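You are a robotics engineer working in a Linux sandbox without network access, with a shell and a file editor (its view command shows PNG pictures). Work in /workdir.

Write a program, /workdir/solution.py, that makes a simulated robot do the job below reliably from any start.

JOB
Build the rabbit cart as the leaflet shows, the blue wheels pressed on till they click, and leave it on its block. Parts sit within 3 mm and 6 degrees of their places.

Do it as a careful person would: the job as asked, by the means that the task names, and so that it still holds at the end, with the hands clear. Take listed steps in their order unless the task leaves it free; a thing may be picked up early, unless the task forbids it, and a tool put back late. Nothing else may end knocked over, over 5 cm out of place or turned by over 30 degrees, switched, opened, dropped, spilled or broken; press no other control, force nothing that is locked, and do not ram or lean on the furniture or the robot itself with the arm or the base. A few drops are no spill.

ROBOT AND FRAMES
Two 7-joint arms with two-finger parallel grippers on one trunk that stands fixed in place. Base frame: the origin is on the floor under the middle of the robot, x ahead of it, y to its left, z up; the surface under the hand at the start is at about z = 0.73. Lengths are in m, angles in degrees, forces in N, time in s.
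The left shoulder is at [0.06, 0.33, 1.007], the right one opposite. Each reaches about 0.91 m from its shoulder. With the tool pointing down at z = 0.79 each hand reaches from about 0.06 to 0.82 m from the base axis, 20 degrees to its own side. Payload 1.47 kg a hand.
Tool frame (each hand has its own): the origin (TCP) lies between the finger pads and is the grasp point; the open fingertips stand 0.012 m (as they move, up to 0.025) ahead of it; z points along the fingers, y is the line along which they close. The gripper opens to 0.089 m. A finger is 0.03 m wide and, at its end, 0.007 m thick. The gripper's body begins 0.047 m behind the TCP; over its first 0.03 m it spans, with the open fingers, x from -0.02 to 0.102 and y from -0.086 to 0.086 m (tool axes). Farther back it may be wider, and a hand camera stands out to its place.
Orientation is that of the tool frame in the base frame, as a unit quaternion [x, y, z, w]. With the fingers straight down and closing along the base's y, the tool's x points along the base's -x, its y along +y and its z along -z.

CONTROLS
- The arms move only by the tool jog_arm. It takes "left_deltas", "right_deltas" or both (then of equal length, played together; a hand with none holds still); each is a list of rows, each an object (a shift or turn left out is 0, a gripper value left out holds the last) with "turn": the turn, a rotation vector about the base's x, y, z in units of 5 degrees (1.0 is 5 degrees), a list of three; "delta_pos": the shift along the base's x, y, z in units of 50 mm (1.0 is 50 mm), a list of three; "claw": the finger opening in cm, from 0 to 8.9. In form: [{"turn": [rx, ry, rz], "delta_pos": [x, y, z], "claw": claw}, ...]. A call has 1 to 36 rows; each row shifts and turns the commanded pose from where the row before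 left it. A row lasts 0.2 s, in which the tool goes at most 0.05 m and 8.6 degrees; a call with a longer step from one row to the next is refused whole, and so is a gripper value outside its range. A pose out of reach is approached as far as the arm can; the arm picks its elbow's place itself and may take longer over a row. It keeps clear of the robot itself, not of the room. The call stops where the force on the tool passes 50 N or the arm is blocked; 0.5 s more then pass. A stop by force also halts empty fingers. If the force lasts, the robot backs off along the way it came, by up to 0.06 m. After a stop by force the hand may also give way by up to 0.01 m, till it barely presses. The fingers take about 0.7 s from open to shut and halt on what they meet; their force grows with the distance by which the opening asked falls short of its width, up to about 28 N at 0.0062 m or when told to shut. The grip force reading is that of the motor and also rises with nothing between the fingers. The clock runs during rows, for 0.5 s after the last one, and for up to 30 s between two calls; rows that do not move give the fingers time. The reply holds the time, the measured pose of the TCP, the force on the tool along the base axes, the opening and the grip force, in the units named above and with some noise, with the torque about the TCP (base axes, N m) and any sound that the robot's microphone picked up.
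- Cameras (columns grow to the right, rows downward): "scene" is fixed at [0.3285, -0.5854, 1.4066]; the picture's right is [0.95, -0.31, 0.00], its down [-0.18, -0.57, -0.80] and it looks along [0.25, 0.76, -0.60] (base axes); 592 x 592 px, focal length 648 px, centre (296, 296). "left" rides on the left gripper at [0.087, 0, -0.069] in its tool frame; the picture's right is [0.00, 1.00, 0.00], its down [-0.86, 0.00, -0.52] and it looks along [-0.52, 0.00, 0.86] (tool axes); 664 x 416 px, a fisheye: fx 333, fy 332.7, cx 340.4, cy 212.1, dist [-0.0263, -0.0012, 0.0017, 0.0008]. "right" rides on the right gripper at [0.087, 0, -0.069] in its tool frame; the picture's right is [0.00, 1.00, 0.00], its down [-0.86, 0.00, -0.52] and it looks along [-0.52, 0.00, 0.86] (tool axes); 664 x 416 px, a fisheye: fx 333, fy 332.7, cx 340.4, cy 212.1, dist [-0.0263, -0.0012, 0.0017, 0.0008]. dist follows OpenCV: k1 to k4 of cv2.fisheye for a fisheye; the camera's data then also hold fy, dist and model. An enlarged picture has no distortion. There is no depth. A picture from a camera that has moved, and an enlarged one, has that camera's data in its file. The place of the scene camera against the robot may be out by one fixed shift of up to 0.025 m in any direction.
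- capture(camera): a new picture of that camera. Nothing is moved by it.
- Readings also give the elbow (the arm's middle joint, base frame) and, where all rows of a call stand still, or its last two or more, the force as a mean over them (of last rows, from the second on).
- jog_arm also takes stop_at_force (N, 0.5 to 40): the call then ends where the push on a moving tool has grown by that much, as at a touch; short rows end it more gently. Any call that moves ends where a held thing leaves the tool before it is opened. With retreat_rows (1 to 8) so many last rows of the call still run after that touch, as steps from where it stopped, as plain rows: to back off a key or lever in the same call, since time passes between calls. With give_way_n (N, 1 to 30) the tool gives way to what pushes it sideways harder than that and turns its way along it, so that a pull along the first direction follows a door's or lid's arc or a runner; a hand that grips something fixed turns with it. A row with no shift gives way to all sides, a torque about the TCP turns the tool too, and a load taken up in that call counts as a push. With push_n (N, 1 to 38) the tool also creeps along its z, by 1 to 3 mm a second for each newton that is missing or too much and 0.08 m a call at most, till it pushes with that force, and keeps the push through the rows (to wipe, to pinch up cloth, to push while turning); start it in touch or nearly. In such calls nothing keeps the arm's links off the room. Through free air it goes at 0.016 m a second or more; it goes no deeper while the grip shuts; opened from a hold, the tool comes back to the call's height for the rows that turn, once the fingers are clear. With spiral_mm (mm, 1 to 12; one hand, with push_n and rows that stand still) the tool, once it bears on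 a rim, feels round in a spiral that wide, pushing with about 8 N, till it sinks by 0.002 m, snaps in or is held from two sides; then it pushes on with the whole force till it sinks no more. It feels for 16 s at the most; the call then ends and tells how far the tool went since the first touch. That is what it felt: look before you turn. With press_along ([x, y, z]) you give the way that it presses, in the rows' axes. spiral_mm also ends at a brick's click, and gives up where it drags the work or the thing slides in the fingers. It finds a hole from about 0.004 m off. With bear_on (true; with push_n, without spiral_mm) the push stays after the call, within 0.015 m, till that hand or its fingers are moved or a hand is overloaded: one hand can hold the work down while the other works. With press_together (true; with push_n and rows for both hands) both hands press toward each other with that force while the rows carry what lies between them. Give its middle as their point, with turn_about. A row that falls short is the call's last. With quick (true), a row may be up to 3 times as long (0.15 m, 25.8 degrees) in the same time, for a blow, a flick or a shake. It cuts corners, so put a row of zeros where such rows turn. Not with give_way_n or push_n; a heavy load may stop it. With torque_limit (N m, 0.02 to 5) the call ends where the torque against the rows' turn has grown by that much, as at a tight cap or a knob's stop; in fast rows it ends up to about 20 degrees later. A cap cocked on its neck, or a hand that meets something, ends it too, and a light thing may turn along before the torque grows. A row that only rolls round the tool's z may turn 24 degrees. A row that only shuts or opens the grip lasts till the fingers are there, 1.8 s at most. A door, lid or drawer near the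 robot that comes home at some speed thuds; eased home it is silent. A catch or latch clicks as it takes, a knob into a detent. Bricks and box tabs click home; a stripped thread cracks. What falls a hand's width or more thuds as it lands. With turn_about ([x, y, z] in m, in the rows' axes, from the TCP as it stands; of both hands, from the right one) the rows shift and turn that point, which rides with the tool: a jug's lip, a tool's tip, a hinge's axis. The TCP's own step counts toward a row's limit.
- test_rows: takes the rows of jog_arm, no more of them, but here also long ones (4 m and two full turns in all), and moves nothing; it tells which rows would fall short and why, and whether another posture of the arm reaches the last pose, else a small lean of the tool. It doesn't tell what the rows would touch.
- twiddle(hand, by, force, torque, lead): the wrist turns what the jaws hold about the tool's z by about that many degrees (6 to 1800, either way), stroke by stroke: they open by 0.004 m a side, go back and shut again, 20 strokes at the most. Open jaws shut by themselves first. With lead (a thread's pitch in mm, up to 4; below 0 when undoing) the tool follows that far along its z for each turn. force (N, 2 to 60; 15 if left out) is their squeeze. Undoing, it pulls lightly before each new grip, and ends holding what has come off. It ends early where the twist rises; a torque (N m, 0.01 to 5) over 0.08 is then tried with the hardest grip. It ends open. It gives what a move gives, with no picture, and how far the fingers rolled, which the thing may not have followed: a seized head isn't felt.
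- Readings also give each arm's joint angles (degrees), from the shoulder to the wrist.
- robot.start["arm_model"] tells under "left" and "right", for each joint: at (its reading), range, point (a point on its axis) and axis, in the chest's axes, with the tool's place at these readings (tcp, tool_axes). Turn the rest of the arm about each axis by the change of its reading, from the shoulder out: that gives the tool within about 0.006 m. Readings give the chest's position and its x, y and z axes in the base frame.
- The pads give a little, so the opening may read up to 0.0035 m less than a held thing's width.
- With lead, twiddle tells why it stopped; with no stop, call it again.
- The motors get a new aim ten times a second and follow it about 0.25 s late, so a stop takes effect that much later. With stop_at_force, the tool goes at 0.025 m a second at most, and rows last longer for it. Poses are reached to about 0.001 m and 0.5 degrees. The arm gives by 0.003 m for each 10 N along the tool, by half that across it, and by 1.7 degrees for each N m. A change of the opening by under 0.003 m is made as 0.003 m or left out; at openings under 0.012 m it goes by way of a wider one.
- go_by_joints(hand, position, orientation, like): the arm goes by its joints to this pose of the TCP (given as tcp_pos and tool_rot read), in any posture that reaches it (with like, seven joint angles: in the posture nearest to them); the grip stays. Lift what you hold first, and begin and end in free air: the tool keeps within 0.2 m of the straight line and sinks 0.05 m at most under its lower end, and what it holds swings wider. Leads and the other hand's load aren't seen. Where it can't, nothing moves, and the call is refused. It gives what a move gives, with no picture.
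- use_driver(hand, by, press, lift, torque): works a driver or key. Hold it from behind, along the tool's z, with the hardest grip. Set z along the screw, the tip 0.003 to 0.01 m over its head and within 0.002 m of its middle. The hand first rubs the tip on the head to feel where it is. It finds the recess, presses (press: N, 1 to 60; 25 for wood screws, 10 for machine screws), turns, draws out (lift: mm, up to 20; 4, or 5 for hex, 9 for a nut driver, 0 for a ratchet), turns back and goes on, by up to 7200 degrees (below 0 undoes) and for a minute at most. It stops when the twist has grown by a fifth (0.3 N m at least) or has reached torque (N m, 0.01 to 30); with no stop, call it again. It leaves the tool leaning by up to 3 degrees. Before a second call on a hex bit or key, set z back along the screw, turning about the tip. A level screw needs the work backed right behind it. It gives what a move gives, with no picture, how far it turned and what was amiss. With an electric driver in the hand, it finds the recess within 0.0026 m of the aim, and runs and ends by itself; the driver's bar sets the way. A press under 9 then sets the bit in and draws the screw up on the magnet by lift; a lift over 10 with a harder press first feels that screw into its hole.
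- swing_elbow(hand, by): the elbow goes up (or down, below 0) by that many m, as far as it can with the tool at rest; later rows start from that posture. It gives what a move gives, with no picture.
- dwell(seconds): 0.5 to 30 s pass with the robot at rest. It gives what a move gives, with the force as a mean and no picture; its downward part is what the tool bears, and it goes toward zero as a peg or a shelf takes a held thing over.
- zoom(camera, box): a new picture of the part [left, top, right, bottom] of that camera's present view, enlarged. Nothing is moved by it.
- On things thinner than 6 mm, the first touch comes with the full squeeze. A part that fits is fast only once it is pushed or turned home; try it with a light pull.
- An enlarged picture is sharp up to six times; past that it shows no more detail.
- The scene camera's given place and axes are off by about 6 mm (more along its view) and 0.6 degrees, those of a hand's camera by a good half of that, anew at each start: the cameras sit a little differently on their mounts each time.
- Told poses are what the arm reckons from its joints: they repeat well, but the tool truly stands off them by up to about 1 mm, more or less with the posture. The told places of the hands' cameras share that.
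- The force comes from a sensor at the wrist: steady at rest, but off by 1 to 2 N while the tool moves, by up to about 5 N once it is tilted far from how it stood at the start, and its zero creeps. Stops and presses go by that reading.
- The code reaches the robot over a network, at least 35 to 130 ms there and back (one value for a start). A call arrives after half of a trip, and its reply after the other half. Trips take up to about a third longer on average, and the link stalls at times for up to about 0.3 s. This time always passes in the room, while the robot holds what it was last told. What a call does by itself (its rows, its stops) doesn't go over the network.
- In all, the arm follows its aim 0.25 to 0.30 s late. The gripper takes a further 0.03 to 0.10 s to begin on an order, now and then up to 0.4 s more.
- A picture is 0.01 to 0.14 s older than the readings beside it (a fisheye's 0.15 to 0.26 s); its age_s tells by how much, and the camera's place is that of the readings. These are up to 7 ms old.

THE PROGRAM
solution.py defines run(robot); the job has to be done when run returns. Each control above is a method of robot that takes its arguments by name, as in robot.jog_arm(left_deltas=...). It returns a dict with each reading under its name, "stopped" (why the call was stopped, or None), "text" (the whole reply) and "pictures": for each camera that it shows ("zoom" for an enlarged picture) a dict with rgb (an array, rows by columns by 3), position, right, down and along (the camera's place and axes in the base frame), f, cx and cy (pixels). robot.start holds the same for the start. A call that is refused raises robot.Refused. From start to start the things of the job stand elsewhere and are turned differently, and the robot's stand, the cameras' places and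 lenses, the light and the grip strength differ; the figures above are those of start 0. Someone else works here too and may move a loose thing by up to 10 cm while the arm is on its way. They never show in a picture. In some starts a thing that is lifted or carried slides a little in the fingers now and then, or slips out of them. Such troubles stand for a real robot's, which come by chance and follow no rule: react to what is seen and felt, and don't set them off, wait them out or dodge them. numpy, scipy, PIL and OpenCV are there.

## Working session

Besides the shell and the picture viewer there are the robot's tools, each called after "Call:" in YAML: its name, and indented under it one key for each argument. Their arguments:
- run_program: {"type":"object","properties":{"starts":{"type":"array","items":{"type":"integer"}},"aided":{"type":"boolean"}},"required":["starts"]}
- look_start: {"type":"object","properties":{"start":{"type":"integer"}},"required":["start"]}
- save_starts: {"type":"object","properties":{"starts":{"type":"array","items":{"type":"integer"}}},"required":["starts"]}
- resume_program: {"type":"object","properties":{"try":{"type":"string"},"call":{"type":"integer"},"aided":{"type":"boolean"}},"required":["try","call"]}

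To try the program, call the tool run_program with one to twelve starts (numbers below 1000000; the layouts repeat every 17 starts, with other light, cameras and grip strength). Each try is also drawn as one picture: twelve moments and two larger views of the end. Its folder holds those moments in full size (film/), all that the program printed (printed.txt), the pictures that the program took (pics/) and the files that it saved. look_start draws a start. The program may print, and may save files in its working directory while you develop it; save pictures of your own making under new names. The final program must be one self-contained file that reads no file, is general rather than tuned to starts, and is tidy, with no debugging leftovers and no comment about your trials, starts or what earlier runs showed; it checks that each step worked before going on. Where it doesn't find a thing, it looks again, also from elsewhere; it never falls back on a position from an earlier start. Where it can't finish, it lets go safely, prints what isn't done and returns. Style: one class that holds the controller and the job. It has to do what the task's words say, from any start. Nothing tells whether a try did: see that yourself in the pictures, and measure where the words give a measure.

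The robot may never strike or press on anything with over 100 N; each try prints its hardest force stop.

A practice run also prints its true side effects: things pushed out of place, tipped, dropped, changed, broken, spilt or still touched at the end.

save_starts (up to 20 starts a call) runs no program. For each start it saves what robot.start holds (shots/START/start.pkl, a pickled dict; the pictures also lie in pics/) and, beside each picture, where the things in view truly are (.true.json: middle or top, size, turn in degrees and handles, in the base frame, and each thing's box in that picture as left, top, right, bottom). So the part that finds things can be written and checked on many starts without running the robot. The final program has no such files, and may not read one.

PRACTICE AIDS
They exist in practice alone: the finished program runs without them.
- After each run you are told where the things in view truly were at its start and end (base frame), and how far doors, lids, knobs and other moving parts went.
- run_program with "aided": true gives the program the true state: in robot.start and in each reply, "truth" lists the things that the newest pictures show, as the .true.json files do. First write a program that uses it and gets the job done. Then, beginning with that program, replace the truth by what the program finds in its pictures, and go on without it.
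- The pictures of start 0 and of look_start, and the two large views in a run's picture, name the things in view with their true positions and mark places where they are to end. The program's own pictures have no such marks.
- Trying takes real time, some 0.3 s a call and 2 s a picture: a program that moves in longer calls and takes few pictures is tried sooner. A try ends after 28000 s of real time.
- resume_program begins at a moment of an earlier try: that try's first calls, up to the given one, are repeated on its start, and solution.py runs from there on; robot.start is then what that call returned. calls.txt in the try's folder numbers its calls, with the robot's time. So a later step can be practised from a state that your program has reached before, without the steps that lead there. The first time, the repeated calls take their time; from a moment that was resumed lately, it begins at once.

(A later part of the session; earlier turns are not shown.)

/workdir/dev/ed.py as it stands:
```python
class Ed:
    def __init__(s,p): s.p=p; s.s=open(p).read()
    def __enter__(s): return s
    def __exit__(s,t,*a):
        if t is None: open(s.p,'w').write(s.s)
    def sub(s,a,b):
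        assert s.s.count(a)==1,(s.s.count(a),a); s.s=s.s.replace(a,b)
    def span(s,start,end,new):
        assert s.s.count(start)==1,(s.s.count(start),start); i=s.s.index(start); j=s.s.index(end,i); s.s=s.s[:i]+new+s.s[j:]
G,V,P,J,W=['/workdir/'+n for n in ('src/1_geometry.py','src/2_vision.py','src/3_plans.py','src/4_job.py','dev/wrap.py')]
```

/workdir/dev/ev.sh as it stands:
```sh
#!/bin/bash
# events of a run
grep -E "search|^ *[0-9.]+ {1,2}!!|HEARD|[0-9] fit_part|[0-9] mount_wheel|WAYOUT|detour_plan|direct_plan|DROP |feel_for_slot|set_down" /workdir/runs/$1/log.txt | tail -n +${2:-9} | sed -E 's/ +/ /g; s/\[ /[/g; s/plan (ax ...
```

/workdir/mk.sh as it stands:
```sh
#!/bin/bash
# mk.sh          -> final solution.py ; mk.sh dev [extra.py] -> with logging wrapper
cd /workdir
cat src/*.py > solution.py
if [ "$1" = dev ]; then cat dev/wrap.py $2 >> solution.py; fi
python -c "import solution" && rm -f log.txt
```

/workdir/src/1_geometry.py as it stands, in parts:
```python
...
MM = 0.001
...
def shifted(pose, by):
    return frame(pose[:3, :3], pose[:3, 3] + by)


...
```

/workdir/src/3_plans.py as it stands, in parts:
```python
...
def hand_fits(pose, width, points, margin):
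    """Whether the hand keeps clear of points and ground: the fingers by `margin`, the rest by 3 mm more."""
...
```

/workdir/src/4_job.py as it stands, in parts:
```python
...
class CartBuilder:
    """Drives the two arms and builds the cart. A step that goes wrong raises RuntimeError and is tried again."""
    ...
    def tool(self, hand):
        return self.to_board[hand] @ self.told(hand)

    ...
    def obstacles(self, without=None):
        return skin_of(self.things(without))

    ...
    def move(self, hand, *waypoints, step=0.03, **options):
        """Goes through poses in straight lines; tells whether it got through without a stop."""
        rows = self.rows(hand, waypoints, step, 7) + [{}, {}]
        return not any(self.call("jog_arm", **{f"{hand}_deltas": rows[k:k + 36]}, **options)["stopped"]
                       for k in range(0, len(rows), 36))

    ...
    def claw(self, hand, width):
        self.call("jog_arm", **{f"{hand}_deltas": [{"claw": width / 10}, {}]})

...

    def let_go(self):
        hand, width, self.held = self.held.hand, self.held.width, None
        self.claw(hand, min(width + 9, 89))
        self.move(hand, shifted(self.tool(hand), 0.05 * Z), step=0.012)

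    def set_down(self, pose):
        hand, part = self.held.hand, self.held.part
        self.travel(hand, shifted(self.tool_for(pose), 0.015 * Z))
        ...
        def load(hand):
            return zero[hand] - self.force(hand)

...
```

```bash
cd /workdir; dev/ev.sh 037_start35 1; grep -A9 "=survey" runs/037_start35/log.txt | head -40
```

```text
 408.5 fit_part the rabbit
 408.5 =direct_plan None None goal None
 408.5 =detour_plan right plan rabbit (7, -1, 300) cost 8.6 pad [-36.8 33.6 6.9] tool [-51.4 -53.9 27.1] (h-0 l0,-30) -> (h136 l21,22) goal rabbit [36.4 -150.9 2.6] z[-57.3 0. 0. ] x[0. 57.3 0. ]
 444.0 WAYOUT [-15.3 -8.8 17.7]
 451.2 set_down [36.4 -150.9 2.6](h90 l0,90)
 479.8 =direct_plan right plan rabbit (1, -1, 130) cost 14.8 pad [47.7 -21.5 76. ] tool [-51.2 -157.4 30.4] (h-9 l-7,-39) -> (h-94 l50,8) goal rabbit [15.4 -0.3 50.1] z[0. 0. 57.3] x[57.3 0.6 -0. ]
 561.2 mount_wheel the front blue wheel
 599.3 fit_part the first carrot
 599.3 =direct_plan right plan carrot (0, 1, 210) cost 0.9 pad [-24. 0. 52.8] tool [57.5 -244.6 57.3] (h60 l26,-15) -> (h50 l23,-19) goal carrot [84. 15.2 48. ] z[0.1 -0.1 57.3] x
 635.1 fit_part the second carrot
 635.1 =direct_plan right plan carrot (0, 1, 210) cost 1.5 pad [-23. 0. 58.8] tool [-19.6 -248. 61.5] (h60 l26,-15) -> (h60 l26,-15) goal carrot [84.1 -15. 47.9] z[0.1 0.2 57.3] x
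 408.5 =survey 
        body [45.4  0.2 -0.2] z[-0.   0.  57.3] x[57.3  0.6  0. ] 
        axle [89.8 46.3 30.2] z[  0.5 -57.3   0.3] x 
        axle [-0.3 45.2 30. ] z[  0.5 -57.3   0.3] x 
        wheel [ 91.  -43.9  30.4] z[-1.2 57.3  0.4] x 
        wheel [  0.6 -44.8  30.2] z[-0.7 57.3  0.4] x 
        carrot [  60.2 -239.7   -0.4] z[ 0.1 -0.  57.3] x 
        carrot [ -15.  -239.6   -0.9] z[ 0.1 -0.2 57.3] x 
        rabbit [-80.1 -87.3   2.8] z[41.6 39.4 -0.1] x[ 39.4 -41.6  -0.5] 3.8s
 408.5 fit_part the rabbit
--
 700.4 =survey 
        body [46.3 -0.2 -0.2] z[-0.   0.  57.3] x[57.3  0.1  0. ] 
        axle [91.6 45.  30.4] z[ -0.2 -57.3   0.4] x 
        axle [ 0.3 45.1 29.8] z[  0.3 -57.3   0.2] x 
        wheel [ 91.8 -45.2  30.4] z[-0.5 57.3  0.4] x 
        wheel [  0.8 -44.7  30.1] z[-0.2 57.3  0.4] x 
        carrot [83.9 14.7 45.9] z[ 0.  -0.  57.3] x 
        carrot [ 84.1 -15.2  45.9] z[ 0.1  0.  57.3] x 
        rabbit [15.9 -0.5 49.9] z[ 0.1  0.1 57.3] x[57.3 -0.4 -0.1] 3.6s
```

View /workdir/runs/037_start35/film.png

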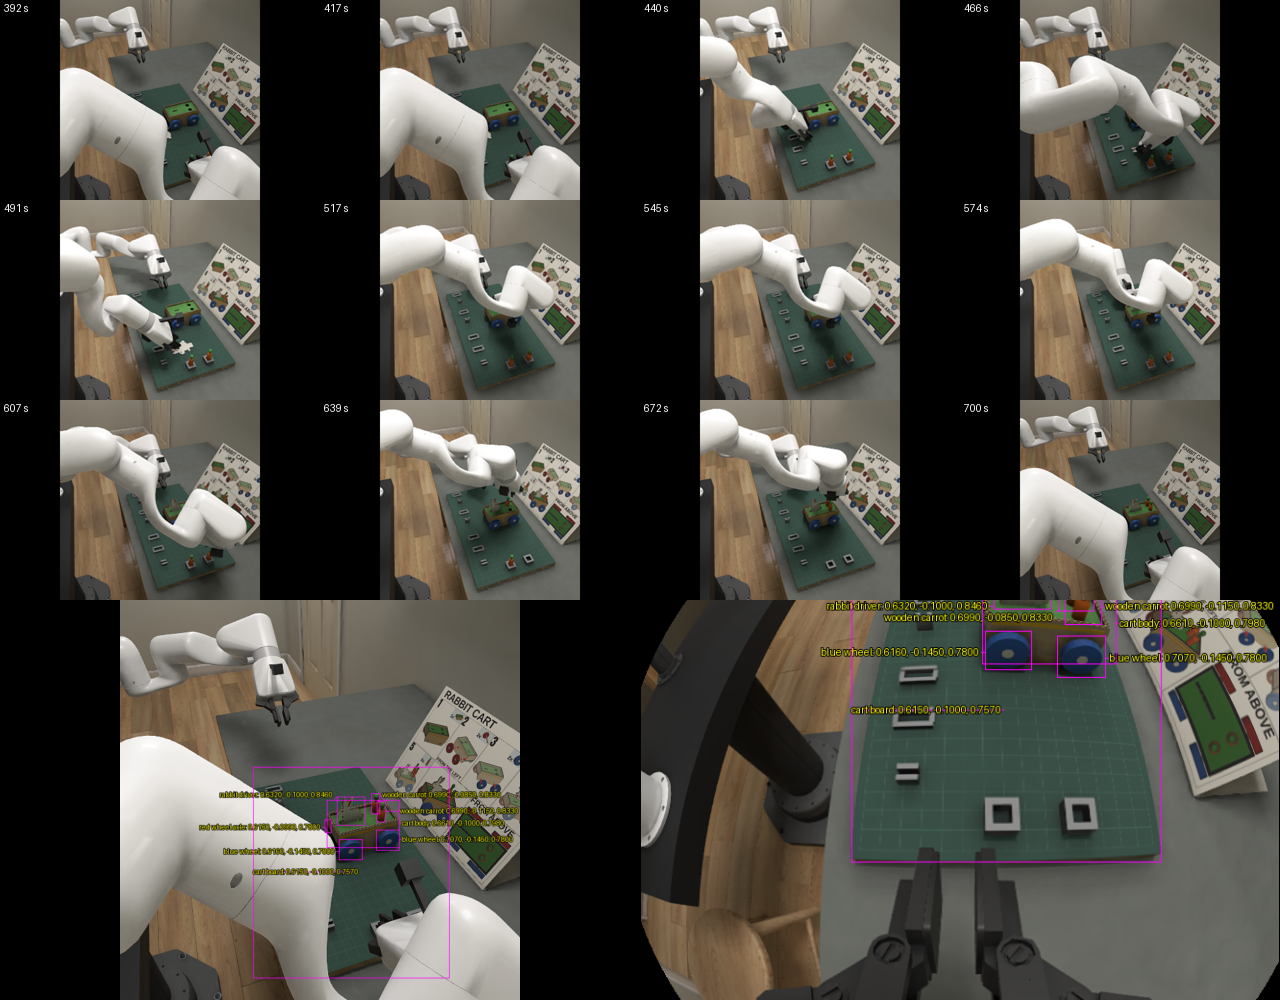

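```bash
cd /workdir; ./mk.sh dev; rm -rf /tmp/src_038; cp -r src /tmp/src_038
```

```text
(no output)
```

Call:
run_program:
  starts: [53,57,54,59,61,64,66,51]

```text
start 53: the program ran to its end; ended at 507 s after 354 calls; force stops 0; side effects: none; picture: runs/038_start53/film.png
truly, at the start (base frame, m): red wheel axle middle [0.61, 0.205, 0.775], turned 90.0 degrees; wooden carrot middle [0.7, -0.24, 0.787], turned -90.0 degrees; red wheel axle middle [0.61, 0.06, 0.775], turned 90.0 degrees; wooden carrot middle [0.775, -0.24, 0.787], turned -90.0 degrees; rabbit driver middle [0.611, -0.195, 0.796], turned -90.0 degrees; blue wheel middle [0.61, -0.061, 0.775], turned -64.0 degrees; blue wheel middle [0.61, -0.126, 0.775], turned -64.0 degrees
truly, at the end (base frame, m): red wheel axle middle [0.714, 0.001, 0.78], turned -179.0 degrees; wooden carrot middle [0.798, -0.015, 0.833], turned -90.0 degrees; red wheel axle middle [0.805, 0.001, 0.78], turned 1.0 degrees; wooden carrot middle [0.798, 0.015, 0.833], turned -110.0 degrees; rabbit driver middle [0.73, 0.0, 0.846], turned -90.0 degrees; blue wheel middle [0.805, -0.045, 0.78], turned 1.0 degrees; blue wheel middle [0.715, -0.045, 0.78], turned -180.0 degrees; cart body middle [0.76, 0.0, 0.798], turned -90.0 degrees; cart board middle [0.715, 0.0, 0.757], turned -90.0 degrees
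The rabbit cart is built.
clock 507.3 cpu 98 wall 847 looks 80 MB 293

start 57: the program ran to its end; ended at 492 s after 353 calls; force stops 0; side effects: none; picture: runs/038_start57/film.png
truly, at the start (base frame, m): red wheel axle middle [0.61, 0.205, 0.775], turned 90.0 degrees; wooden carrot middle [0.7, -0.24, 0.787], turned -90.0 degrees; red wheel axle middle [0.61, 0.06, 0.775], turned 90.0 degrees; wooden carrot middle [0.775, -0.24, 0.787], turned -90.0 degrees; rabbit driver middle [0.611, -0.195, 0.796], turned -90.0 degrees; blue wheel middle [0.61, -0.061, 0.775], turned -64.0 degrees; blue wheel middle [0.61, -0.126, 0.775], turned -64.0 degrees
truly, at the end (base frame, m): red wheel axle middle [0.715, 0.0, 0.78], turned -180.0 degrees; wooden carrot middle [0.798, -0.015, 0.833], turned -90.0 degrees; red wheel axle middle [0.805, 0.002, 0.78], turned 0.0 degrees; wooden carrot middle [0.798, 0.015, 0.833], turned -110.0 degrees; rabbit driver middle [0.731, 0.0, 0.846], turned -90.0 degrees; blue wheel middle [0.805, -0.044, 0.78], turned 0.0 degrees; blue wheel middle [0.715, -0.046, 0.78], turned -180.0 degrees; cart body middle [0.76, 0.0, 0.798], turned -90.0 degrees; cart board middle [0.715, 0.0, 0.757], turned -90.0 degrees
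The rabbit cart is built.
clock 491.7 cpu 103 wall 829 looks 83 MB 292

start 54: the program ran to its end; ended at 495 s after 342 calls; force stops 0; side effects: none; picture: runs/038_start54/film.png
truly, at the start (base frame, m): red wheel axle middle [0.56, 0.255, 0.775], turned 90.0 degrees; wooden carrot middle [0.65, -0.19, 0.787], turned -90.0 degrees; red wheel axle middle [0.56, 0.11, 0.775], turned 90.0 degrees; wooden carrot middle [0.725, -0.19, 0.787], turned -90.0 degrees; rabbit driver middle [0.561, -0.145, 0.796], turned -90.0 degrees; blue wheel middle [0.56, -0.011, 0.775], turned -64.0 degrees; blue wheel middle [0.56, -0.076, 0.775], turned -64.0 degrees; cart body middle [0.71, 0.05, 0.798], turned -90.0 degrees
truly, at the end (base frame, m): red wheel axle middle [0.667, 0.051, 0.78], turned -178.0 degrees; wooden carrot middle [0.749, 0.035, 0.833], turned -90.0 degrees; red wheel axle middle [0.757, 0.052, 0.78], turned -175.0 degrees; wooden carrot middle [0.749, 0.065, 0.833], turned -90.0 degrees; rabbit driver middle [0.683, 0.051, 0.846], turned -89.0 degrees; blue wheel middle [0.757, 0.006, 0.78], turned 0.0 degrees; blue wheel middle [0.667, 0.005, 0.78], turned -180.0 degrees; cart body middle [0.712, 0.05, 0.798], turned -90.0 degrees; cart board middle [0.665, 0.05, 0.757], turned -90.0 degrees
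The rabbit cart is built.
clock 495.1 cpu 101 wall 840 looks 83 MB 289

start 59: the program ran to its end; ended at 495 s after 340 calls; force stops 0; side effects: none; picture: runs/038_start59/film.png
truly, at the start (base frame, m): red wheel axle middle [0.41, 0.155, 0.775], turned 90.0 degrees; wooden carrot middle [0.5, -0.29, 0.787], turned -90.0 degrees; red wheel axle middle [0.41, 0.01, 0.775], turned 90.0 degrees; wooden carrot middle [0.575, -0.29, 0.787], turned -90.0 degrees; rabbit driver middle [0.411, -0.245, 0.796], turned -90.0 degrees; blue wheel middle [0.41, -0.111, 0.775], turned -64.0 degrees; blue wheel middle [0.41, -0.176, 0.775], turned -64.0 degrees; cart body middle [0.56, -0.05, 0.798], turned -90.0 degrees; cart board middle [0.515, -0.05, 0.757], turned -90.0 degrees
truly, at the end (base frame, m): red wheel axle middle [0.513, -0.049, 0.78], turned -174.0 degrees; wooden carrot middle [0.597, -0.064, 0.833], turned -90.0 degrees; red wheel axle middle [0.604, -0.048, 0.78], turned -160.0 degrees; wooden carrot middle [0.597, -0.035, 0.833], turned -90.0 degrees; rabbit driver middle [0.529, -0.049, 0.846], turned -90.0 degrees; blue wheel middle [0.604, -0.094, 0.78], turned 0.0 degrees; blue wheel middle [0.513, -0.095, 0.78], turned 180.0 degrees; cart body middle [0.559, -0.049, 0.798], turned -90.0 degrees; cart board middle [0.515, -0.05, 0.757], turned -90.0 degrees
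The rabbit cart is built.
clock 495.3 cpu 98 wall 867 looks 83 MB 296

start 61: the program ran to its end; ended at 736 s after 425 calls; force stops 0; side effects: none; picture: runs/038_start61/film.png
truly, at the start (base frame, m): red wheel axle middle [0.41, 0.105, 0.775], turned 90.0 degrees; wooden carrot middle [0.5, -0.34, 0.787], turned -90.0 degrees; red wheel axle middle [0.41, -0.04, 0.775], turned 90.0 degrees; wooden carrot middle [0.575, -0.34, 0.787], turned -90.0 degrees; rabbit driver middle [0.411, -0.295, 0.796], turned -90.0 degrees; blue wheel middle [0.41, -0.161, 0.775], turned -64.0 degrees; blue wheel middle [0.41, -0.226, 0.775], turned -64.0 degrees; cart body middle [0.56, -0.1, 0.798], turned -90.0 degrees; cart board middle [0.515, -0.1, 0.757], turned -90.0 degrees
truly, at the end (base frame, m): red wheel axle middle [0.515, -0.098, 0.78], turned 179.0 degrees; wooden carrot middle [0.5, -0.34, 0.787], turned -90.0 degrees; red wheel axle middle [0.606, -0.098, 0.78], turned -101.0 degrees; wooden carrot middle [0.575, -0.34, 0.787], turned -90.0 degrees; rabbit driver middle [0.462, -0.464, 0.76], turned -1.0 degrees; blue wheel middle [0.605, -0.144, 0.78], turned 179.0 degrees; blue wheel middle [0.515, -0.144, 0.78], turned 179.0 degrees; cart body middle [0.561, -0.1, 0.798], turned -91.0 degrees; cart board middle [0.515, -0.1, 0.757], turned -90.0 degrees; cart leaflet middle [0.839, 0.002, 0.863], turned -80.0 degrees
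Mishap: the right hand met something on its way.
Mishap: no rabbit is in sight.
Mishap: no rabbit is in sight.
Mishap: no rabbit is in sight.
Mishap: no rabbit is in sight.
Not done: the rabbit, the first carrot, the second carrot.
clock 736.1 cpu 210 wall 1160 looks 110 MB 606

start 64: the program ran to its end; ended at 503 s after 342 calls; force stops 0; side effects: none; picture: runs/038_start64/film.png
truly, at the start (base frame, m): red wheel axle middle [0.46, 0.205, 0.775], turned 90.0 degrees; wooden carrot middle [0.55, -0.24, 0.787], turned -90.0 degrees; red wheel axle middle [0.46, 0.06, 0.775], turned 90.0 degrees; wooden carrot middle [0.625, -0.24, 0.787], turned -90.0 degrees; rabbit driver middle [0.461, -0.195, 0.796], turned -90.0 degrees; blue wheel middle [0.46, -0.061, 0.775], turned -64.0 degrees; blue wheel middle [0.46, -0.126, 0.775], turned -64.0 degrees; cart body middle [0.61, 0.0, 0.798], turned -90.0 degrees; cart board middle [0.565, 0.0, 0.757], turned -90.0 degrees
truly, at the end (base frame, m): red wheel axle middle [0.565, 0.002, 0.78], turned -175.0 degrees; wooden carrot middle [0.649, -0.015, 0.833], turned -90.0 degrees; red wheel axle middle [0.656, 0.001, 0.78], turned -174.0 degrees; wooden carrot middle [0.648, 0.015, 0.833], turned -90.0 degrees; rabbit driver middle [0.581, 0.001, 0.846], turned -90.0 degrees; blue wheel middle [0.655, -0.045, 0.78], turned -1.0 degrees; blue wheel middle [0.565, -0.044, 0.78], turned 0.0 degrees; cart body middle [0.611, 0.0, 0.798], turned -91.0 degrees; cart board middle [0.565, 0.0, 0.757], turned -90.0 degrees
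The rabbit cart is built.
clock 503.4 cpu 101 wall 837 looks 85 MB 287

start 66: the program ran to its end; ended at 497 s after 330 calls; force stops 0; side effects: none; picture: runs/038_start66/film.png
truly, at the start (base frame, m): red wheel axle middle [0.41, 0.205, 0.775], turned 90.0 degrees; wooden carrot middle [0.5, -0.24, 0.787], turned -90.0 degrees; red wheel axle middle [0.41, 0.06, 0.775], turned 90.0 degrees; wooden carrot middle [0.575, -0.24, 0.787], turned -90.0 degrees; rabbit driver middle [0.411, -0.195, 0.796], turned -90.0 degrees; blue wheel middle [0.41, -0.061, 0.775], turned -64.0 degrees; blue wheel middle [0.41, -0.126, 0.775], turned -64.0 degrees; cart body middle [0.56, 0.0, 0.798], turned -90.0 degrees; cart board middle [0.515, 0.0, 0.757], turned -90.0 degrees
truly, at the end (base frame, m): red wheel axle middle [0.515, 0.001, 0.78], turned -174.0 degrees; wooden carrot middle [0.597, 0.015, 0.833], turned -100.0 degrees; red wheel axle middle [0.605, 0.002, 0.78], turned -165.0 degrees; wooden carrot middle [0.597, -0.014, 0.833], turned -90.0 degrees; rabbit driver middle [0.53, -0.001, 0.846], turned -90.0 degrees; blue wheel middle [0.605, -0.044, 0.78], turned 1.0 degrees; blue wheel middle [0.515, -0.045, 0.78], turned 1.0 degrees; cart body middle [0.56, 0.0, 0.798], turned -90.0 degrees; cart board middle [0.515, 0.0, 0.757], turned -90.0 degrees
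The rabbit cart is built.
clock 496.5 cpu 97 wall 812 looks 81 MB 293

start 51: the program ran to its end; ended at 471 s after 323 calls; force stops 0; side effects: none; picture: runs/038_start51/film.png
truly, at the start (base frame, m): red wheel axle middle [0.51, 0.255, 0.775], turned 90.0 degrees; wooden carrot middle [0.6, -0.19, 0.787], turned -90.0 degrees; red wheel axle middle [0.51, 0.11, 0.775], turned 90.0 degrees; wooden carrot middle [0.675, -0.19, 0.787], turned -90.0 degrees; rabbit driver middle [0.511, -0.145, 0.796], turned -90.0 degrees; blue wheel middle [0.51, -0.011, 0.775], turned -64.0 degrees; blue wheel middle [0.51, -0.076, 0.775], turned -64.0 degrees; cart body middle [0.66, 0.05, 0.798], turned -90.0 degrees; cart board middle [0.615, 0.05, 0.757], turned -90.0 degrees
truly, at the end (base frame, m): red wheel axle middle [0.616, 0.051, 0.78], turned -179.0 degrees; wooden carrot middle [0.699, 0.065, 0.833], turned -100.0 degrees; red wheel axle middle [0.706, 0.051, 0.78], turned -178.0 degrees; wooden carrot middle [0.699, 0.035, 0.833], turned -80.0 degrees; rabbit driver middle [0.632, 0.05, 0.846], turned -90.0 degrees; blue wheel middle [0.706, 0.005, 0.78], turned 0.0 degrees; blue wheel middle [0.616, 0.005, 0.78], turned 0.0 degrees; cart body middle [0.661, 0.05, 0.798], turned -90.0 degrees; cart board middle [0.615, 0.05, 0.757], turned -90.0 degrees
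The rabbit cart is built.
clock 470.6 cpu 93 wall 784 looks 79 MB 286
```

```bash
cd /workdir; grep -n "fit_part the rabbit" runs/038_start61/log.txt; awk '/fit_part the rabbit/{f=1} f' runs/038_start61/log.txt | cut -c1-230 | head -70
```

```text
345: 318.5 fit_part the rabbit
496: 515.8 fit_part the rabbit
544: 583.7 fit_part the rabbit
588: 655.9 fit_part the rabbit
633: 736.1 fit_part the rabbit
 318.5 fit_part the rabbit
 318.5  choose the rabbit
 318.5   =direct_plan right plan rabbit (0, -1, 200) cost 0.3 pad [-17.7   0.   57.5] tool [-107.9 -194.8   59.8] (h-0 l0,-20) -> (h0 l0,-20) goal rabbit [15.3 -0.  50. ] z[ 0.1 -0.2 57.3] x[57.3  0.2 -0.1] 1.2s
 321.2  =travel left [ 15.2 160.2 110. ](h-90 l-60,-0) e [-0.  -0.4 -0.3] [ 0.2 -0.1  0.1] F [0.4 0.6 0.5]  0.0s
 321.2  pick plan rabbit (0, -1, 200) cost 0.3 pad [-17.7   0.   57.5] tool [-107.9 -194.8   59.8] (h-0 l0,-20) -> (h0 l0,-20)
 322.4   =claw right 24.0 23.900000000000002 0.0s
 330.9    =feel True e [ 0.6  0.  -0.2] [-0.1 -0.  -0.2] F [ 0.3 -0.3  0.4]  0.0s
 330.9   =travel right [-107.9 -194.8  104.8](h-0 l0,-20) e [ 0.6  0.  -0.2] [-0.1 -0.  -0.2] F [ 0.3 -0.3  0.4]  0.1s
 330.9   look#46 right f531 located [0.7 0.9 0.4]
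 330.9   fit rabbit agree 0.75/253 d [-0.2  0.2  0.1] [ 0.2  0.3 -0.4]
 335.9   =feel True e [ 0.2  0.3 -0.8] [-0.1  0.1 -0.2] F [-0.  -0.2  0.3]  0.0s
 337.1   =settle e [ 0.  -0.6  0.4] [-0.1  0.1 -0.2] F [ 0.3 -0.   0.1]  0.0s
 338.5   =claw right 0 5.199999999999999 0.0s
 338.5  insert the rabbit ('left', 'right')
 338.5   lift
 345.9    =feel True e [-0.6  0.4 -0.5] [-0.5 -0.1  0.1] F [ 0.4 -0.1  0.5]  0.0s
 345.9   =travel right [ 12.5  -0.8 176.5](h0 l-0,-20) e [-0.6  0.4 -0.5] [-0.5 -0.1  0.1] F [ 0.4 -0.1  0.5]  0.2s
 345.9    look#47 left f528 located [-0.2  0.2 -0.1]
 345.9    look#48 right f377 located [ 0.2 -0.1  0. ]
 345.9    fit body agree 0.82/1019 d [ 0.2 -0.1 -0.2] [-0.2 -0.1 -0.1]
 345.9    fit rabbit agree 0.72/211 d [-0.  -0.2  0.5] [ 0.1  0.3 -0.7]
 345.9   =watch_entry {'gap': 66.19, 'miss': 0.81, 'angle': 0.68} grip [-17.9  -0.6  57.4] [ 20.1   0.5 -53.7] body [45.4  0.1 -0.2] z[-0.   0.  57.3] x[57.3  0.2  0. ] 1.4s
 350.6    =feel True e [ 0.1 -1.6  0.7] [ 0.1 -0.2 -0.1] F [ 0.3 -0.2  0.1]  0.0s
 354.2    =settle e [-0.1 -0.3 -0.3] [ 0.5 -0.2 -0.1] F [-0.  -0.2  0.2]  0.0s
 354.2     look#49 left f566 located [-0. -0. -0.]
 354.2     look#50 right f335 located [-0.1  0.1  0.2]
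 354.2     fit body agree 0.80/986 d [-0.   0.1  0. ] [ 0.   0.  -0.1]
 354.2     fit rabbit agree 0.82/316 d [-0.  -0.1 -0.1] [-0.  -0.2  0.3]
 354.2    =watch_entry {'gap': 23.71, 'miss': 0.19, 'angle': 0.74} grip [-18.   -0.5  57.5] [ 19.8   0.4 -53.7] body [45.4  0.2 -0.2] z[ 0.  -0.  57.3] x[57.3  0.1 -0. ] 1.5s
 354.2   =line_up 24 {'gap': 23.71, 'miss': 0.19, 'angle': 0.74} 1.6s
 357.0    stopped: stopped in row 3 (right hand): the force on the tool changed by as much as was asked; the 
 357.0   =feel False e [ 0.2 -1.5 20.3] [ 0.   0.  -0.1] F [ 0.6 -0.1  0.9] STOP 0.0s
 357.0   feel_for_slot the rabbit
 365.1    stopped: stopped in row 2 (right hand): it sank and bears again, or is held from two sides; the com
 365.1    look#51 left f591 located [ 0.1 -0.1  0. ]
 365.1    look#52 right f315 located [-0.3  0.4 -0.3]
 365.1    fit body agree 0.83/1040 d [ 2.3  0.  -0.1] [-0.   0.   0.5]
 365.1    fit rabbit agree 0.86/264 d [-0.1  0.1  0.2] [0.1 0.1 0.2]
 365.1   =watch_entry {'gap': 0.14, 'miss': 0.67, 'angle': 1.15} grip [-18.   -0.6  57.3] [ 19.9   0.6 -53.7] body [47.7  0.2 -0.3] z[ 0.   0.  57.3] x[57.3  0.6 -0. ] 1.4s
 365.1   let_go
 367.9    =claw right 14.2 14.0 0.0s
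 369.9  look#53 left f591 located [ 0.  0. -0.]
 369.9  look#54 right f457 located [ 0.1 -0.4  0.4]
 369.9  fit body agree 0.82/1051 d [-0.   0.1  0.2] [ 0.  0. -0.]
 369.9  fit rabbit agree 0.75/503 d [ 0.3 -1.  -0.2] [-1.1 -0.4  0.7]
 369.9 mount_wheel the front blue wheel
 369.9  touch_cap left the front blue wheel axle
 372.6   =claw left 0 0.0 0.0s
 376.1    =feel True e [ 0.2 -0.1 -0.5] [ 0.3 -0.   0.2] F [0.5 0.3 0.5]  0.0s
 376.1   =travel left [ 1.7 98.6 36.8](h-89 l-45,-0) e [ 0.2 -0.1 -0.5] [ 0.3 -0.   0.2] F [0.5 0.3 0.5]  0.0s
 376.1   look#55 left f347 located [0.1 0.  0.3]
 376.1   fit body agree 0.91/489 d [ 0.1 -0.   0.1] [-0.1 -0.  -0. ]
 376.1   fit axle agree 1.00/136 d [ 0.  0. -0.] [ 0.1  0.  -0.2]
 378.1   =settle e [-0.5 -0.2 -0.2] [-0.1  0.1  0.1] F [0.5 0.3 0.6]  0.0s
 379.5   =feel True e [0.5 0.2 0.5] [ 0.3  0.  -0.3] F [0.3 0.5 0.6]  0.0s
 379.5  look#56 left f321 located [ 0.1 -0.3 -0.1]
 379.5  fit body agree 0.86/555 d [-0.1 -0.   0.1] [-0.1  0.1  0. ]
 379.5  fit axle agree 1.00/97 d [-0.  -0.2 -0.1] [-0.3 -0.1  0. ]
 379.5  touch_cap right the front blue wheel wheel
 381.4   =claw right 0 5.199999999999999 0.0s
 390.1     stopped: stopped in row 13 (right hand): the force on the tool changed by as much as was asked; the
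 390.1    =feel False e [ -0.6  -0.4 116.8] [ 0.   0.  -0.1] F [-0.5 -0.7  2.7] STOP 0.0s
 390.1    !! travel the right hand met something on its way
 390.1   !! touch_cap the right hand met something on its way
 390.1  !! mount_wheel the right hand met something on its way
 390.1 make_safe
 390.1  park left
 393.5   =travel left [-50. 330. 180.](h-90 l-50,-0) e [ 0.1 -0.7  0.2] [-0.1  0.1  0.1] F [0.3 0.6 0.2]  0.1s
 395.9   =claw left 14 14.0 0.0s
 395.9  park right
```

View /workdir/runs/038_start61/film.png

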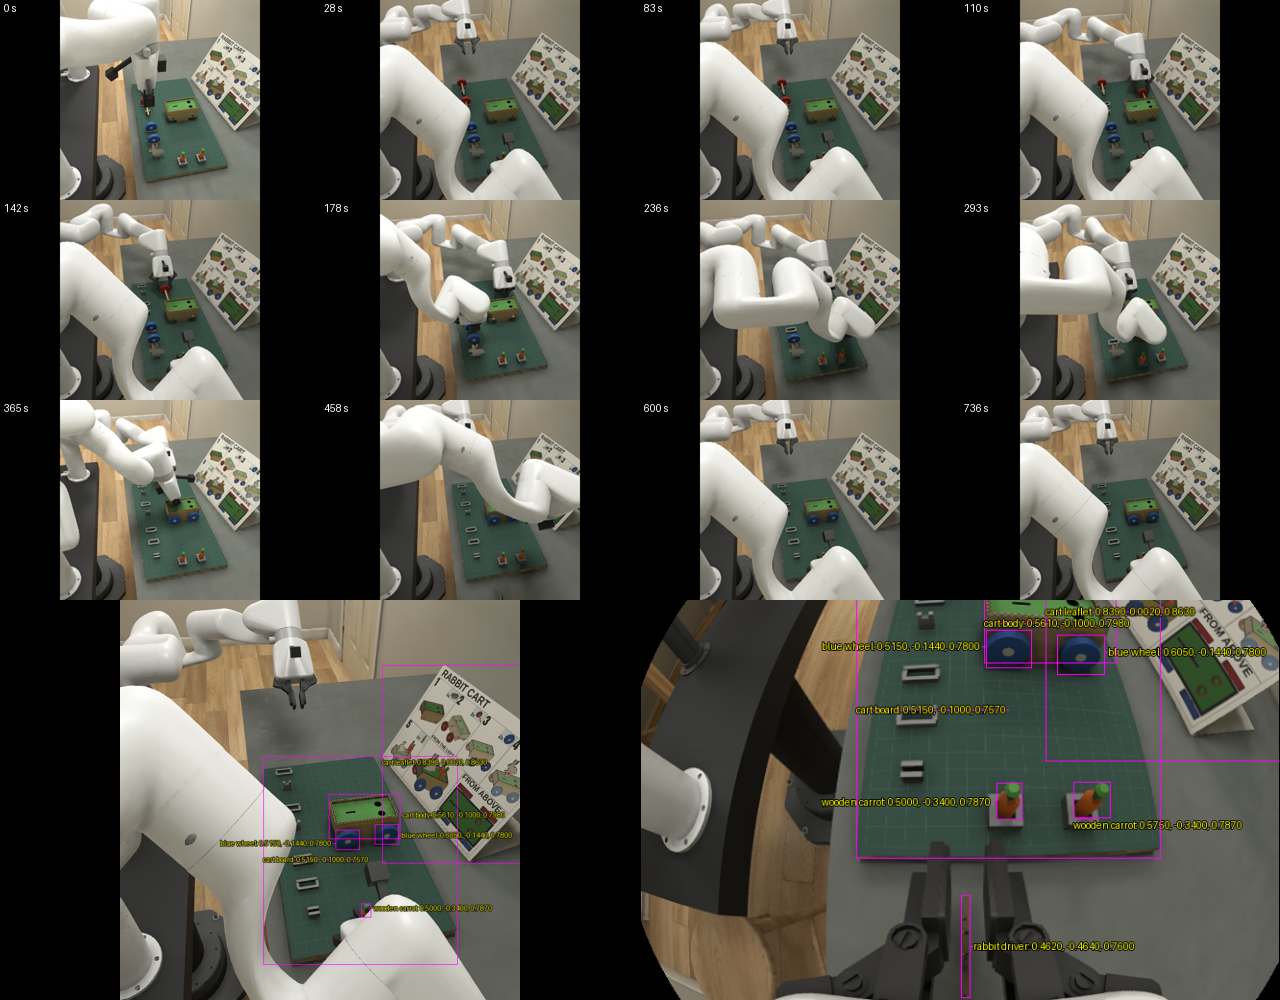

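```bash
cd /workdir; for s in 51 53 54 57 59 61 64 66; do echo "== $s"; grep -E "fit_part|mount_wheel|=watch_entry|feel_for_slot|^        body|HEARD" runs/038_start$s/log.txt | awk '/fit_part|mount_wheel|feel_for_slot/{ if(l)print "    ",l; l=""; printf "%s %s %s", $2,$4,$5; next} /HEARD/{printf " click"; next} {match($0,/body \[[^]]*\]/); l=substr($0,RSTART,RLENGTH)} END{print "    ",l}' | tr '\n' '|' | sed -E 's/ +/ /g; s/fit_part//g; s/mount_wheel/mw/g; s/body //g'; echo; done
```

```text
== 51
 [45.2 0.2 -0.2]| rear axle [45.3 0.2 0.1]| front axle [45.4 0.1 -0. ]|mw rear blue click [45.2 -0.1 0.3]|mw front blue click [44.8 0.7 0.1]| rabbit [45.7 0.2 -0. ]| first carrot [45.7 0.2 -0.2]| second carrot [46.4 -0.3 -0.2]|
== 53
 [45.2 0.1 -0.2]| rear axle [44.5 0.3 0.2]| front axle [44. 0.3 0. ]|mw rear blue click [43.6 -0.2 0.1]|mw front blue click [44.1 -0.1 -0.1]| rabbit [44.4 0. -0.1]|feel_for_slot rabbit [44.7 -0.1 -0.2]| first carrot [44.7 0.3 -0.1]| second carrot [44.8 -0.2 -0.3]|
== 54
 [45.3 0.1 -0.2]| rear axle [45.2 -0.2 0.1]| front axle [45.8 -0. -0. ]|mw rear blue click [45.3 -0.6 0.2]|mw front blue click [44.8 0.7 0. ]| rabbit [45.8 0.1 -0.1]|feel_for_slot rabbit [46.8 0.6 -0.2]| first carrot [46.8 0.8 -0.1]| second carrot [46.8 0.5 -0.2]|
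== 57
 [45.3 0.1 -0.2]| rear axle [44.2 0.2 0.2]| front axle [44. -0.2 0.1]|mw rear blue click [43.6 -0.5 0.1]|mw front blue click [43.9 -0.3 -0.1]| rabbit [45.1 0.1 -0.2]| first carrot [44.8 0.2 -0.1]| second carrot [45.1 0.1 -0.2]|
== 59
 [45.4 0.2 -0.2]| rear axle [45.6 -0.1 -0. ]| front axle [45.4 -0.3 -0.1]|mw rear blue click [45.1 -0.6 0.1]|mw front blue click [43.6 0.5 0. ]| rabbit [44.6 0.4 -0.1]|feel_for_slot rabbit [43.9 -0.1 -0.2]|feel_for_slot rabbit [44.1 0.3 -0.2]| first carrot [43.9 0.8 -0.1]| second carrot [44.3 0.4 -0.2]|
== 61
 [45.2 0.2 -0.2]| rear axle [45.1 -0. 0. ]| front axle [46.3 -0.1 0. ]|mw rear blue click [46.1 -0.6 0.2]|mw front blue click [45.3 0.2 -0.1]| rabbit [45.4 0.2 -0.2]|feel_for_slot rabbit [47.7 0.2 -0.3]|mw front blue!! the right [47.8 0.5 -0.2]|mw front blue rabbit !! no rabbit [46.4 0.2 -0.2]| rabbit !! no rabbit [46.3 0.3 -0.2]| rabbit !! no rabbit [46.4 0.3 -0.2]| rabbit !! no rabbit |
== 64
 [45.3 0.1 -0.2]| rear axle [45.6 -0.2 0.1]| front axle [43.2 0.1 1.6]|mw rear blue click [44.1 -0.4 0.1]|mw front blue click [44.8 0.4 -0. ]| rabbit [45.7 0.6 -0. ]| first carrot [45.6 0.3 -0.2]| second carrot [45.8 0.3 -0.2]|
== 66
 [45.2 0.1 -0.2]| rear axle [45.2 0.1 0.1]| front axle [45.7 -0.2 0. ]|mw rear blue click [45.3 -0.4 0.2]|mw front blue click [45.1 0.1 0.1]| rabbit [44.6 0.3 -0. ]|feel_for_slot rabbit [44.9 -0. -0.1]| first carrot [44.6 0.2 -0.2]| second carrot [44.6 -0.1 -0.2]|
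```

```bash
cd /workdir; python - <<'E'
exec(open('/workdir/dev/ed.py').read())
with Ed(J) as e:
    e.sub('''    def let_go(self):
        hand, width, self.held = self.held.hand, self.held.width, None
        self.claw(hand, min(width + 9, 89))
        self.move(hand, shifted(self.tool(hand), 0.05 * Z), step=0.012)
''','''    def let_go(self):
        """Opens the fingers and draws them up till they could shut without catching anything."""
        hand, width, self.held = self.held.hand, self.held.width, None
        self.claw(hand, min(width + 9, 89))
        poses, points = [shifted(self.tool(hand), lift * Z) for lift in np.arange(0.05, 0.12, 0.01)], self.obstacles()
        self.move(hand, next((pose for pose in poses if hand_fits(pose, 0, points, 6 * MM)), poses[-1]), step=0.012)
''')
E
grep -n "" runs/038_start61/calls.txt | awk -F'[ :]+' '$0 ~ /36[0-9]\.|35[0-9]\./' | cut -c1-150 | head -30
python - <<'E'
import pickle
for s in pickle.load(open('/workdir/runs/038_start61/states.pkl','rb')): print(s[0], s[1])
E
```

```text
234:234 350.6 s jog_arm
235:235 351.8 s jog_arm
236:236 353.0 s jog_arm
237:237 354.2 s jog_arm
238:238 354.2 s zoom
239:239 354.7 s zoom
240:240 357.0 s jog_arm
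241:241 365.1 s jog_arm
242:242 365.2 s zoom
243:243 365.6 s zoom
244:244 367.9 s jog_arm
245:245 369.9 s jog_arm
246:246 369.9 s zoom
survey 38.8
fit_part 53.3
fit_part 121.1
mount_wheel 158.3
mount_wheel 241.2
fit_part 318.5
mount_wheel 369.9
survey 401.4
mount_wheel 461.7
fit_part 515.8
survey 525.6
fit_part 583.7
survey 583.7
fit_part 655.9
survey 655.9
fit_part 736.1
```

```bash
cd /workdir; cat > dev/recentre.py <<'E'
# ---- forced re-centring after the rabbit
NEED = [False]
_fp, _mw, _done = CartBuilder.fit_part, CartBuilder.mount_wheel, CartBuilder.done
def fit_part(self, place):
    r = _fp(self, place)
    if place.kind == 'rabbit': NEED[0] = True
    return r
def mount_wheel(self, place): NEED[0] = False; return _mw(self, place)
def done(self, place): return _done(self, place) and not (place.kind == 'body' and NEED[0])
CartBuilder.fit_part, CartBuilder.mount_wheel, CartBuilder.done = fit_part, mount_wheel, done
E
cat dev/drop.py dev/recentre.py > dev/x3.py; ./mk.sh dev dev/x3.py; rm -rf /tmp/src_039; cp -r src /tmp/src_039
```

```text
(no output)
```

Call:
run_program:
  starts: [2,10,5,9,4,14]

```text
start 2: the program ran to its end; ended at 1080 s after 865 calls; force stops 0; side effects: none; picture: runs/039_start2/film.png
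truly, at the start (base frame, m): red wheel axle middle [0.61, 0.205, 0.775], turned 90.0 degrees; wooden carrot middle [0.7, -0.24, 0.787], turned -90.0 degrees; red wheel axle middle [0.61, 0.06, 0.775], turned 90.0 degrees; wooden carrot middle [0.775, -0.24, 0.787], turned -90.0 degrees; rabbit driver middle [0.611, -0.195, 0.796], turned -90.0 degrees; blue wheel middle [0.61, -0.061, 0.775], turned -64.0 degrees; blue wheel middle [0.61, -0.126, 0.775], turned -64.0 degrees
truly, at the end (base frame, m): red wheel axle middle [0.715, 0.002, 0.78], turned -159.0 degrees; wooden carrot middle [0.814, -0.171, 0.759], turned 17.0 degrees; red wheel axle middle [0.806, 0.001, 0.78], turned 0.0 degrees; wooden carrot middle [0.799, 0.015, 0.833], turned -100.0 degrees; rabbit driver middle [0.574, -0.286, 0.75], turned 90.0 degrees; blue wheel middle [0.806, -0.045, 0.78], turned 0.0 degrees; blue wheel middle [0.715, -0.044, 0.78], turned -1.0 degrees; cart body middle [0.761, 0.0, 0.798], turned -90.0 degrees; cart board middle [0.715, 0.0, 0.757], turned -90.0 degrees
Mishap: the axle slipped out of the fingers.
Mishap: the wheel slipped out of the fingers.
Mishap: the rabbit slipped out of the fingers.
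Mishap: the fingers did not close on the rabbit as planned.
Mishap: the fingers did not close on the rabbit as planned.
Mishap: the fingers did not close on the rabbit as planned.
Mishap: the carrot slipped out of the fingers.
Mishap: the carrot slipped out of the fingers.
Mishap: the carrot lies where it cannot be gripped.
Mishap: the carrot lies where it cannot be gripped.
The rabbit cart is built.
clock 1079.6 cpu 250 wall 1667 looks 143 MB 381

start 10: the program ran to its end; ended at 734 s after 469 calls; force stops 0; side effects: none; picture: runs/039_start10/film.png
truly, at the start (base frame, m): red wheel axle middle [0.41, 0.105, 0.775], turned 90.0 degrees; wooden carrot middle [0.5, -0.34, 0.787], turned -90.0 degrees; red wheel axle middle [0.41, -0.04, 0.775], turned 90.0 degrees; wooden carrot middle [0.575, -0.34, 0.787], turned -90.0 degrees; rabbit driver middle [0.411, -0.295, 0.796], turned -90.0 degrees; blue wheel middle [0.41, -0.161, 0.775], turned -64.0 degrees; blue wheel middle [0.41, -0.226, 0.775], turned -64.0 degrees; cart body middle [0.56, -0.1, 0.798], turned -90.0 degrees; cart board middle [0.515, -0.1, 0.757], turned -90.0 degrees
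truly, at the end (base frame, m): red wheel axle middle [0.514, -0.099, 0.78], turned 1.0 degrees; wooden carrot middle [0.598, -0.114, 0.833], turned -88.0 degrees; red wheel axle middle [0.605, -0.098, 0.78], turned -174.0 degrees; wooden carrot middle [0.598, -0.085, 0.833], turned -90.0 degrees; rabbit driver middle [0.53, -0.099, 0.846], turned -90.0 degrees; blue wheel middle [0.606, -0.144, 0.78], turned 2.0 degrees; blue wheel middle [0.514, -0.145, 0.78], turned 0.0 degrees; cart body middle [0.56, -0.099, 0.798], turned -90.0 degrees; cart board middle [0.515, -0.1, 0.757], turned -90.0 degrees; cart leaflet middle [0.839, 0.002, 0.863], turned -80.0 degrees
Mishap: the axle slipped out of the fingers.
Mishap: the wheel slipped out of the fingers.
Mishap: the carrot slipped out of the fingers.
The rabbit cart is built.
clock 734.0 cpu 140 wall 1108 looks 107 MB 332

start 5: the program ran to its end; ended at 1590 s after 1276 calls; force stops 0; side effects: none; picture: runs/039_start5/film.png
truly, at the start (base frame, m): red wheel axle middle [0.51, 0.205, 0.775], turned 90.0 degrees; wooden carrot middle [0.6, -0.24, 0.787], turned -90.0 degrees; red wheel axle middle [0.51, 0.06, 0.775], turned 90.0 degrees; wooden carrot middle [0.675, -0.24, 0.787], turned -90.0 degrees; rabbit driver middle [0.511, -0.195, 0.796], turned -90.0 degrees; blue wheel middle [0.51, -0.061, 0.775], turned -64.0 degrees; blue wheel middle [0.51, -0.126, 0.775], turned -64.0 degrees
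truly, at the end (base frame, m): red wheel axle middle [0.619, 0.004, 0.781], turned -90.0 degrees; wooden carrot middle [0.702, 0.015, 0.833], turned -90.0 degrees; red wheel axle middle [0.709, 0.0, 0.78], turned -180.0 degrees; wooden carrot middle [0.702, -0.015, 0.833], turned -47.0 degrees; rabbit driver middle [0.617, -0.058, 0.795], turned 114.0 degrees; blue wheel middle [0.669, -0.106, 0.756], turned -18.0 degrees; blue wheel middle [0.51, -0.126, 0.775], turned -64.0 degrees; cart body middle [0.664, 0.0, 0.798], turned -90.0 degrees; cart board middle [0.615, 0.0, 0.757], turned -90.0 degrees
Mishap: the axle slipped out of the fingers.
Mishap: the wheel slipped out of the fingers.
Mishap: the wheel lies where it cannot be gripped.
Mishap: the wheel lies where it cannot be gripped.
Mishap: the wheel lies where it cannot be gripped.
Mishap: the rabbit slipped out of the fingers.
Mishap: the rabbit slipped out of the fingers.
Mishap: the fingers did not close on the rabbit as planned.
Mishap: the rabbit slipped out of the fingers.
Mishap: the carrot slipped out of the fingers.
Mishap: no carrot is in sight.
The rabbit cart is built.
clock 1589.9 cpu 388 wall 2278 looks 161 MB 622

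start 9: the program ran to its end; ended at 791 s after 559 calls; force stops 0; side effects: none; picture: runs/039_start9/film.png
truly, at the start (base frame, m): red wheel axle middle [0.41, 0.205, 0.775], turned 90.0 degrees; wooden carrot middle [0.5, -0.24, 0.787], turned -90.0 degrees; red wheel axle middle [0.41, 0.06, 0.775], turned 90.0 degrees; wooden carrot middle [0.575, -0.24, 0.787], turned -90.0 degrees; rabbit driver middle [0.411, -0.195, 0.796], turned -90.0 degrees; blue wheel middle [0.41, -0.061, 0.775], turned -64.0 degrees; blue wheel middle [0.41, -0.126, 0.775], turned -64.0 degrees; cart body middle [0.56, 0.0, 0.798], turned -90.0 degrees; cart board middle [0.515, 0.0, 0.757], turned -90.0 degrees
truly, at the end (base frame, m): red wheel axle middle [0.515, 0.002, 0.78], turned -180.0 degrees; wooden carrot middle [0.599, 0.015, 0.833], turned -90.0 degrees; red wheel axle middle [0.607, 0.002, 0.78], turned -173.0 degrees; wooden carrot middle [0.599, -0.014, 0.833], turned -85.0 degrees; rabbit driver middle [0.532, 0.0, 0.846], turned -90.0 degrees; blue wheel middle [0.606, -0.044, 0.78], turned 0.0 degrees; blue wheel middle [0.515, -0.044, 0.78], turned -180.0 degrees; cart body middle [0.561, 0.0, 0.798], turned -90.0 degrees; cart board middle [0.515, 0.0, 0.757], turned -90.0 degrees
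Mishap: the axle slipped out of the fingers.
Mishap: the wheel slipped out of the fingers.
Mishap: the rabbit slipped out of the fingers.
Mishap: the rabbit slipped out of the fingers.
Mishap: the carrot slipped out of the fingers.
The rabbit cart is built.
clock 790.6 cpu 154 wall 1226 looks 109 MB 344

start 4: the program ran to its end; ended at 1291 s after 791 calls; force stops 0; side effects: none; picture: runs/039_start4/film.png
truly, at the start (base frame, m): red wheel axle middle [0.56, 0.255, 0.775], turned 90.0 degrees; wooden carrot middle [0.65, -0.19, 0.787], turned -90.0 degrees; red wheel axle middle [0.56, 0.11, 0.775], turned 90.0 degrees; wooden carrot middle [0.725, -0.19, 0.787], turned -90.0 degrees; rabbit driver middle [0.561, -0.145, 0.796], turned -90.0 degrees; blue wheel middle [0.56, -0.011, 0.775], turned -64.0 degrees; blue wheel middle [0.56, -0.076, 0.775], turned -64.0 degrees; cart body middle [0.71, 0.05, 0.798], turned -90.0 degrees; cart board middle [0.665, 0.05, 0.757], turned -90.0 degrees
truly, at the end (base frame, m): red wheel axle middle [0.665, 0.051, 0.78], turned 0.0 degrees; wooden carrot middle [0.748, 0.035, 0.833], turned -80.0 degrees; red wheel axle middle [0.755, 0.052, 0.78], turned -178.0 degrees; wooden carrot middle [0.748, 0.066, 0.833], turned -90.0 degrees; rabbit driver middle [0.651, 0.188, 0.78], turned -116.0 degrees; blue wheel middle [0.755, 0.006, 0.78], turned 0.0 degrees; blue wheel middle [0.665, 0.005, 0.78], turned 0.0 degrees; cart body middle [0.71, 0.051, 0.798], turned -90.0 degrees; cart board middle [0.665, 0.05, 0.757], turned -90.0 degrees
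Mishap: the axle slipped out of the fingers.
Mishap: the wheel slipped out of the fingers.
Mishap: the rabbit slipped out of the fingers.
Mishap: the rabbit lies where it cannot be gripped.
Mishap: the rabbit lies where it cannot be gripped.
Mishap: the rabbit lies where it cannot be gripped.
Mishap: the carrot slipped out of the fingers.
The rabbit cart is built.
clock 1291.2 cpu 255 wall 1891 looks 142 MB 344

start 14: the program ran to its end; ended at 835 s after 584 calls; force stops 0; side effects: none; picture: runs/039_start14/film.png
truly, at the start (base frame, m): red wheel axle middle [0.46, 0.155, 0.775], turned 90.0 degrees; wooden carrot middle [0.55, -0.29, 0.787], turned -90.0 degrees; red wheel axle middle [0.46, 0.01, 0.775], turned 90.0 degrees; wooden carrot middle [0.625, -0.29, 0.787], turned -90.0 degrees; rabbit driver middle [0.461, -0.245, 0.796], turned -90.0 degrees; blue wheel middle [0.46, -0.111, 0.775], turned -64.0 degrees; blue wheel middle [0.46, -0.176, 0.775], turned -64.0 degrees; cart body middle [0.61, -0.05, 0.798], turned -90.0 degrees; cart board middle [0.565, -0.05, 0.757], turned -90.0 degrees
truly, at the end (base frame, m): red wheel axle middle [0.564, -0.049, 0.78], turned -168.0 degrees; wooden carrot middle [0.648, -0.065, 0.833], turned -120.0 degrees; red wheel axle middle [0.655, -0.048, 0.78], turned -179.0 degrees; wooden carrot middle [0.648, -0.035, 0.833], turned -100.0 degrees; rabbit driver middle [0.581, -0.051, 0.846], turned -89.0 degrees; blue wheel middle [0.655, -0.094, 0.78], turned 1.0 degrees; blue wheel middle [0.565, -0.095, 0.78], turned 1.0 degrees; cart body middle [0.61, -0.05, 0.798], turned -89.0 degrees; cart board middle [0.565, -0.05, 0.757], turned -90.0 degrees
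Mishap: the axle slipped out of the fingers.
Mishap: the wheel slipped out of the fingers.
Mishap: the rabbit slipped out of the fingers.
Mishap: the carrot slipped out of the fingers.
The rabbit cart is built.
clock 835.4 cpu 157 wall 1276 looks 115 MB 342
```

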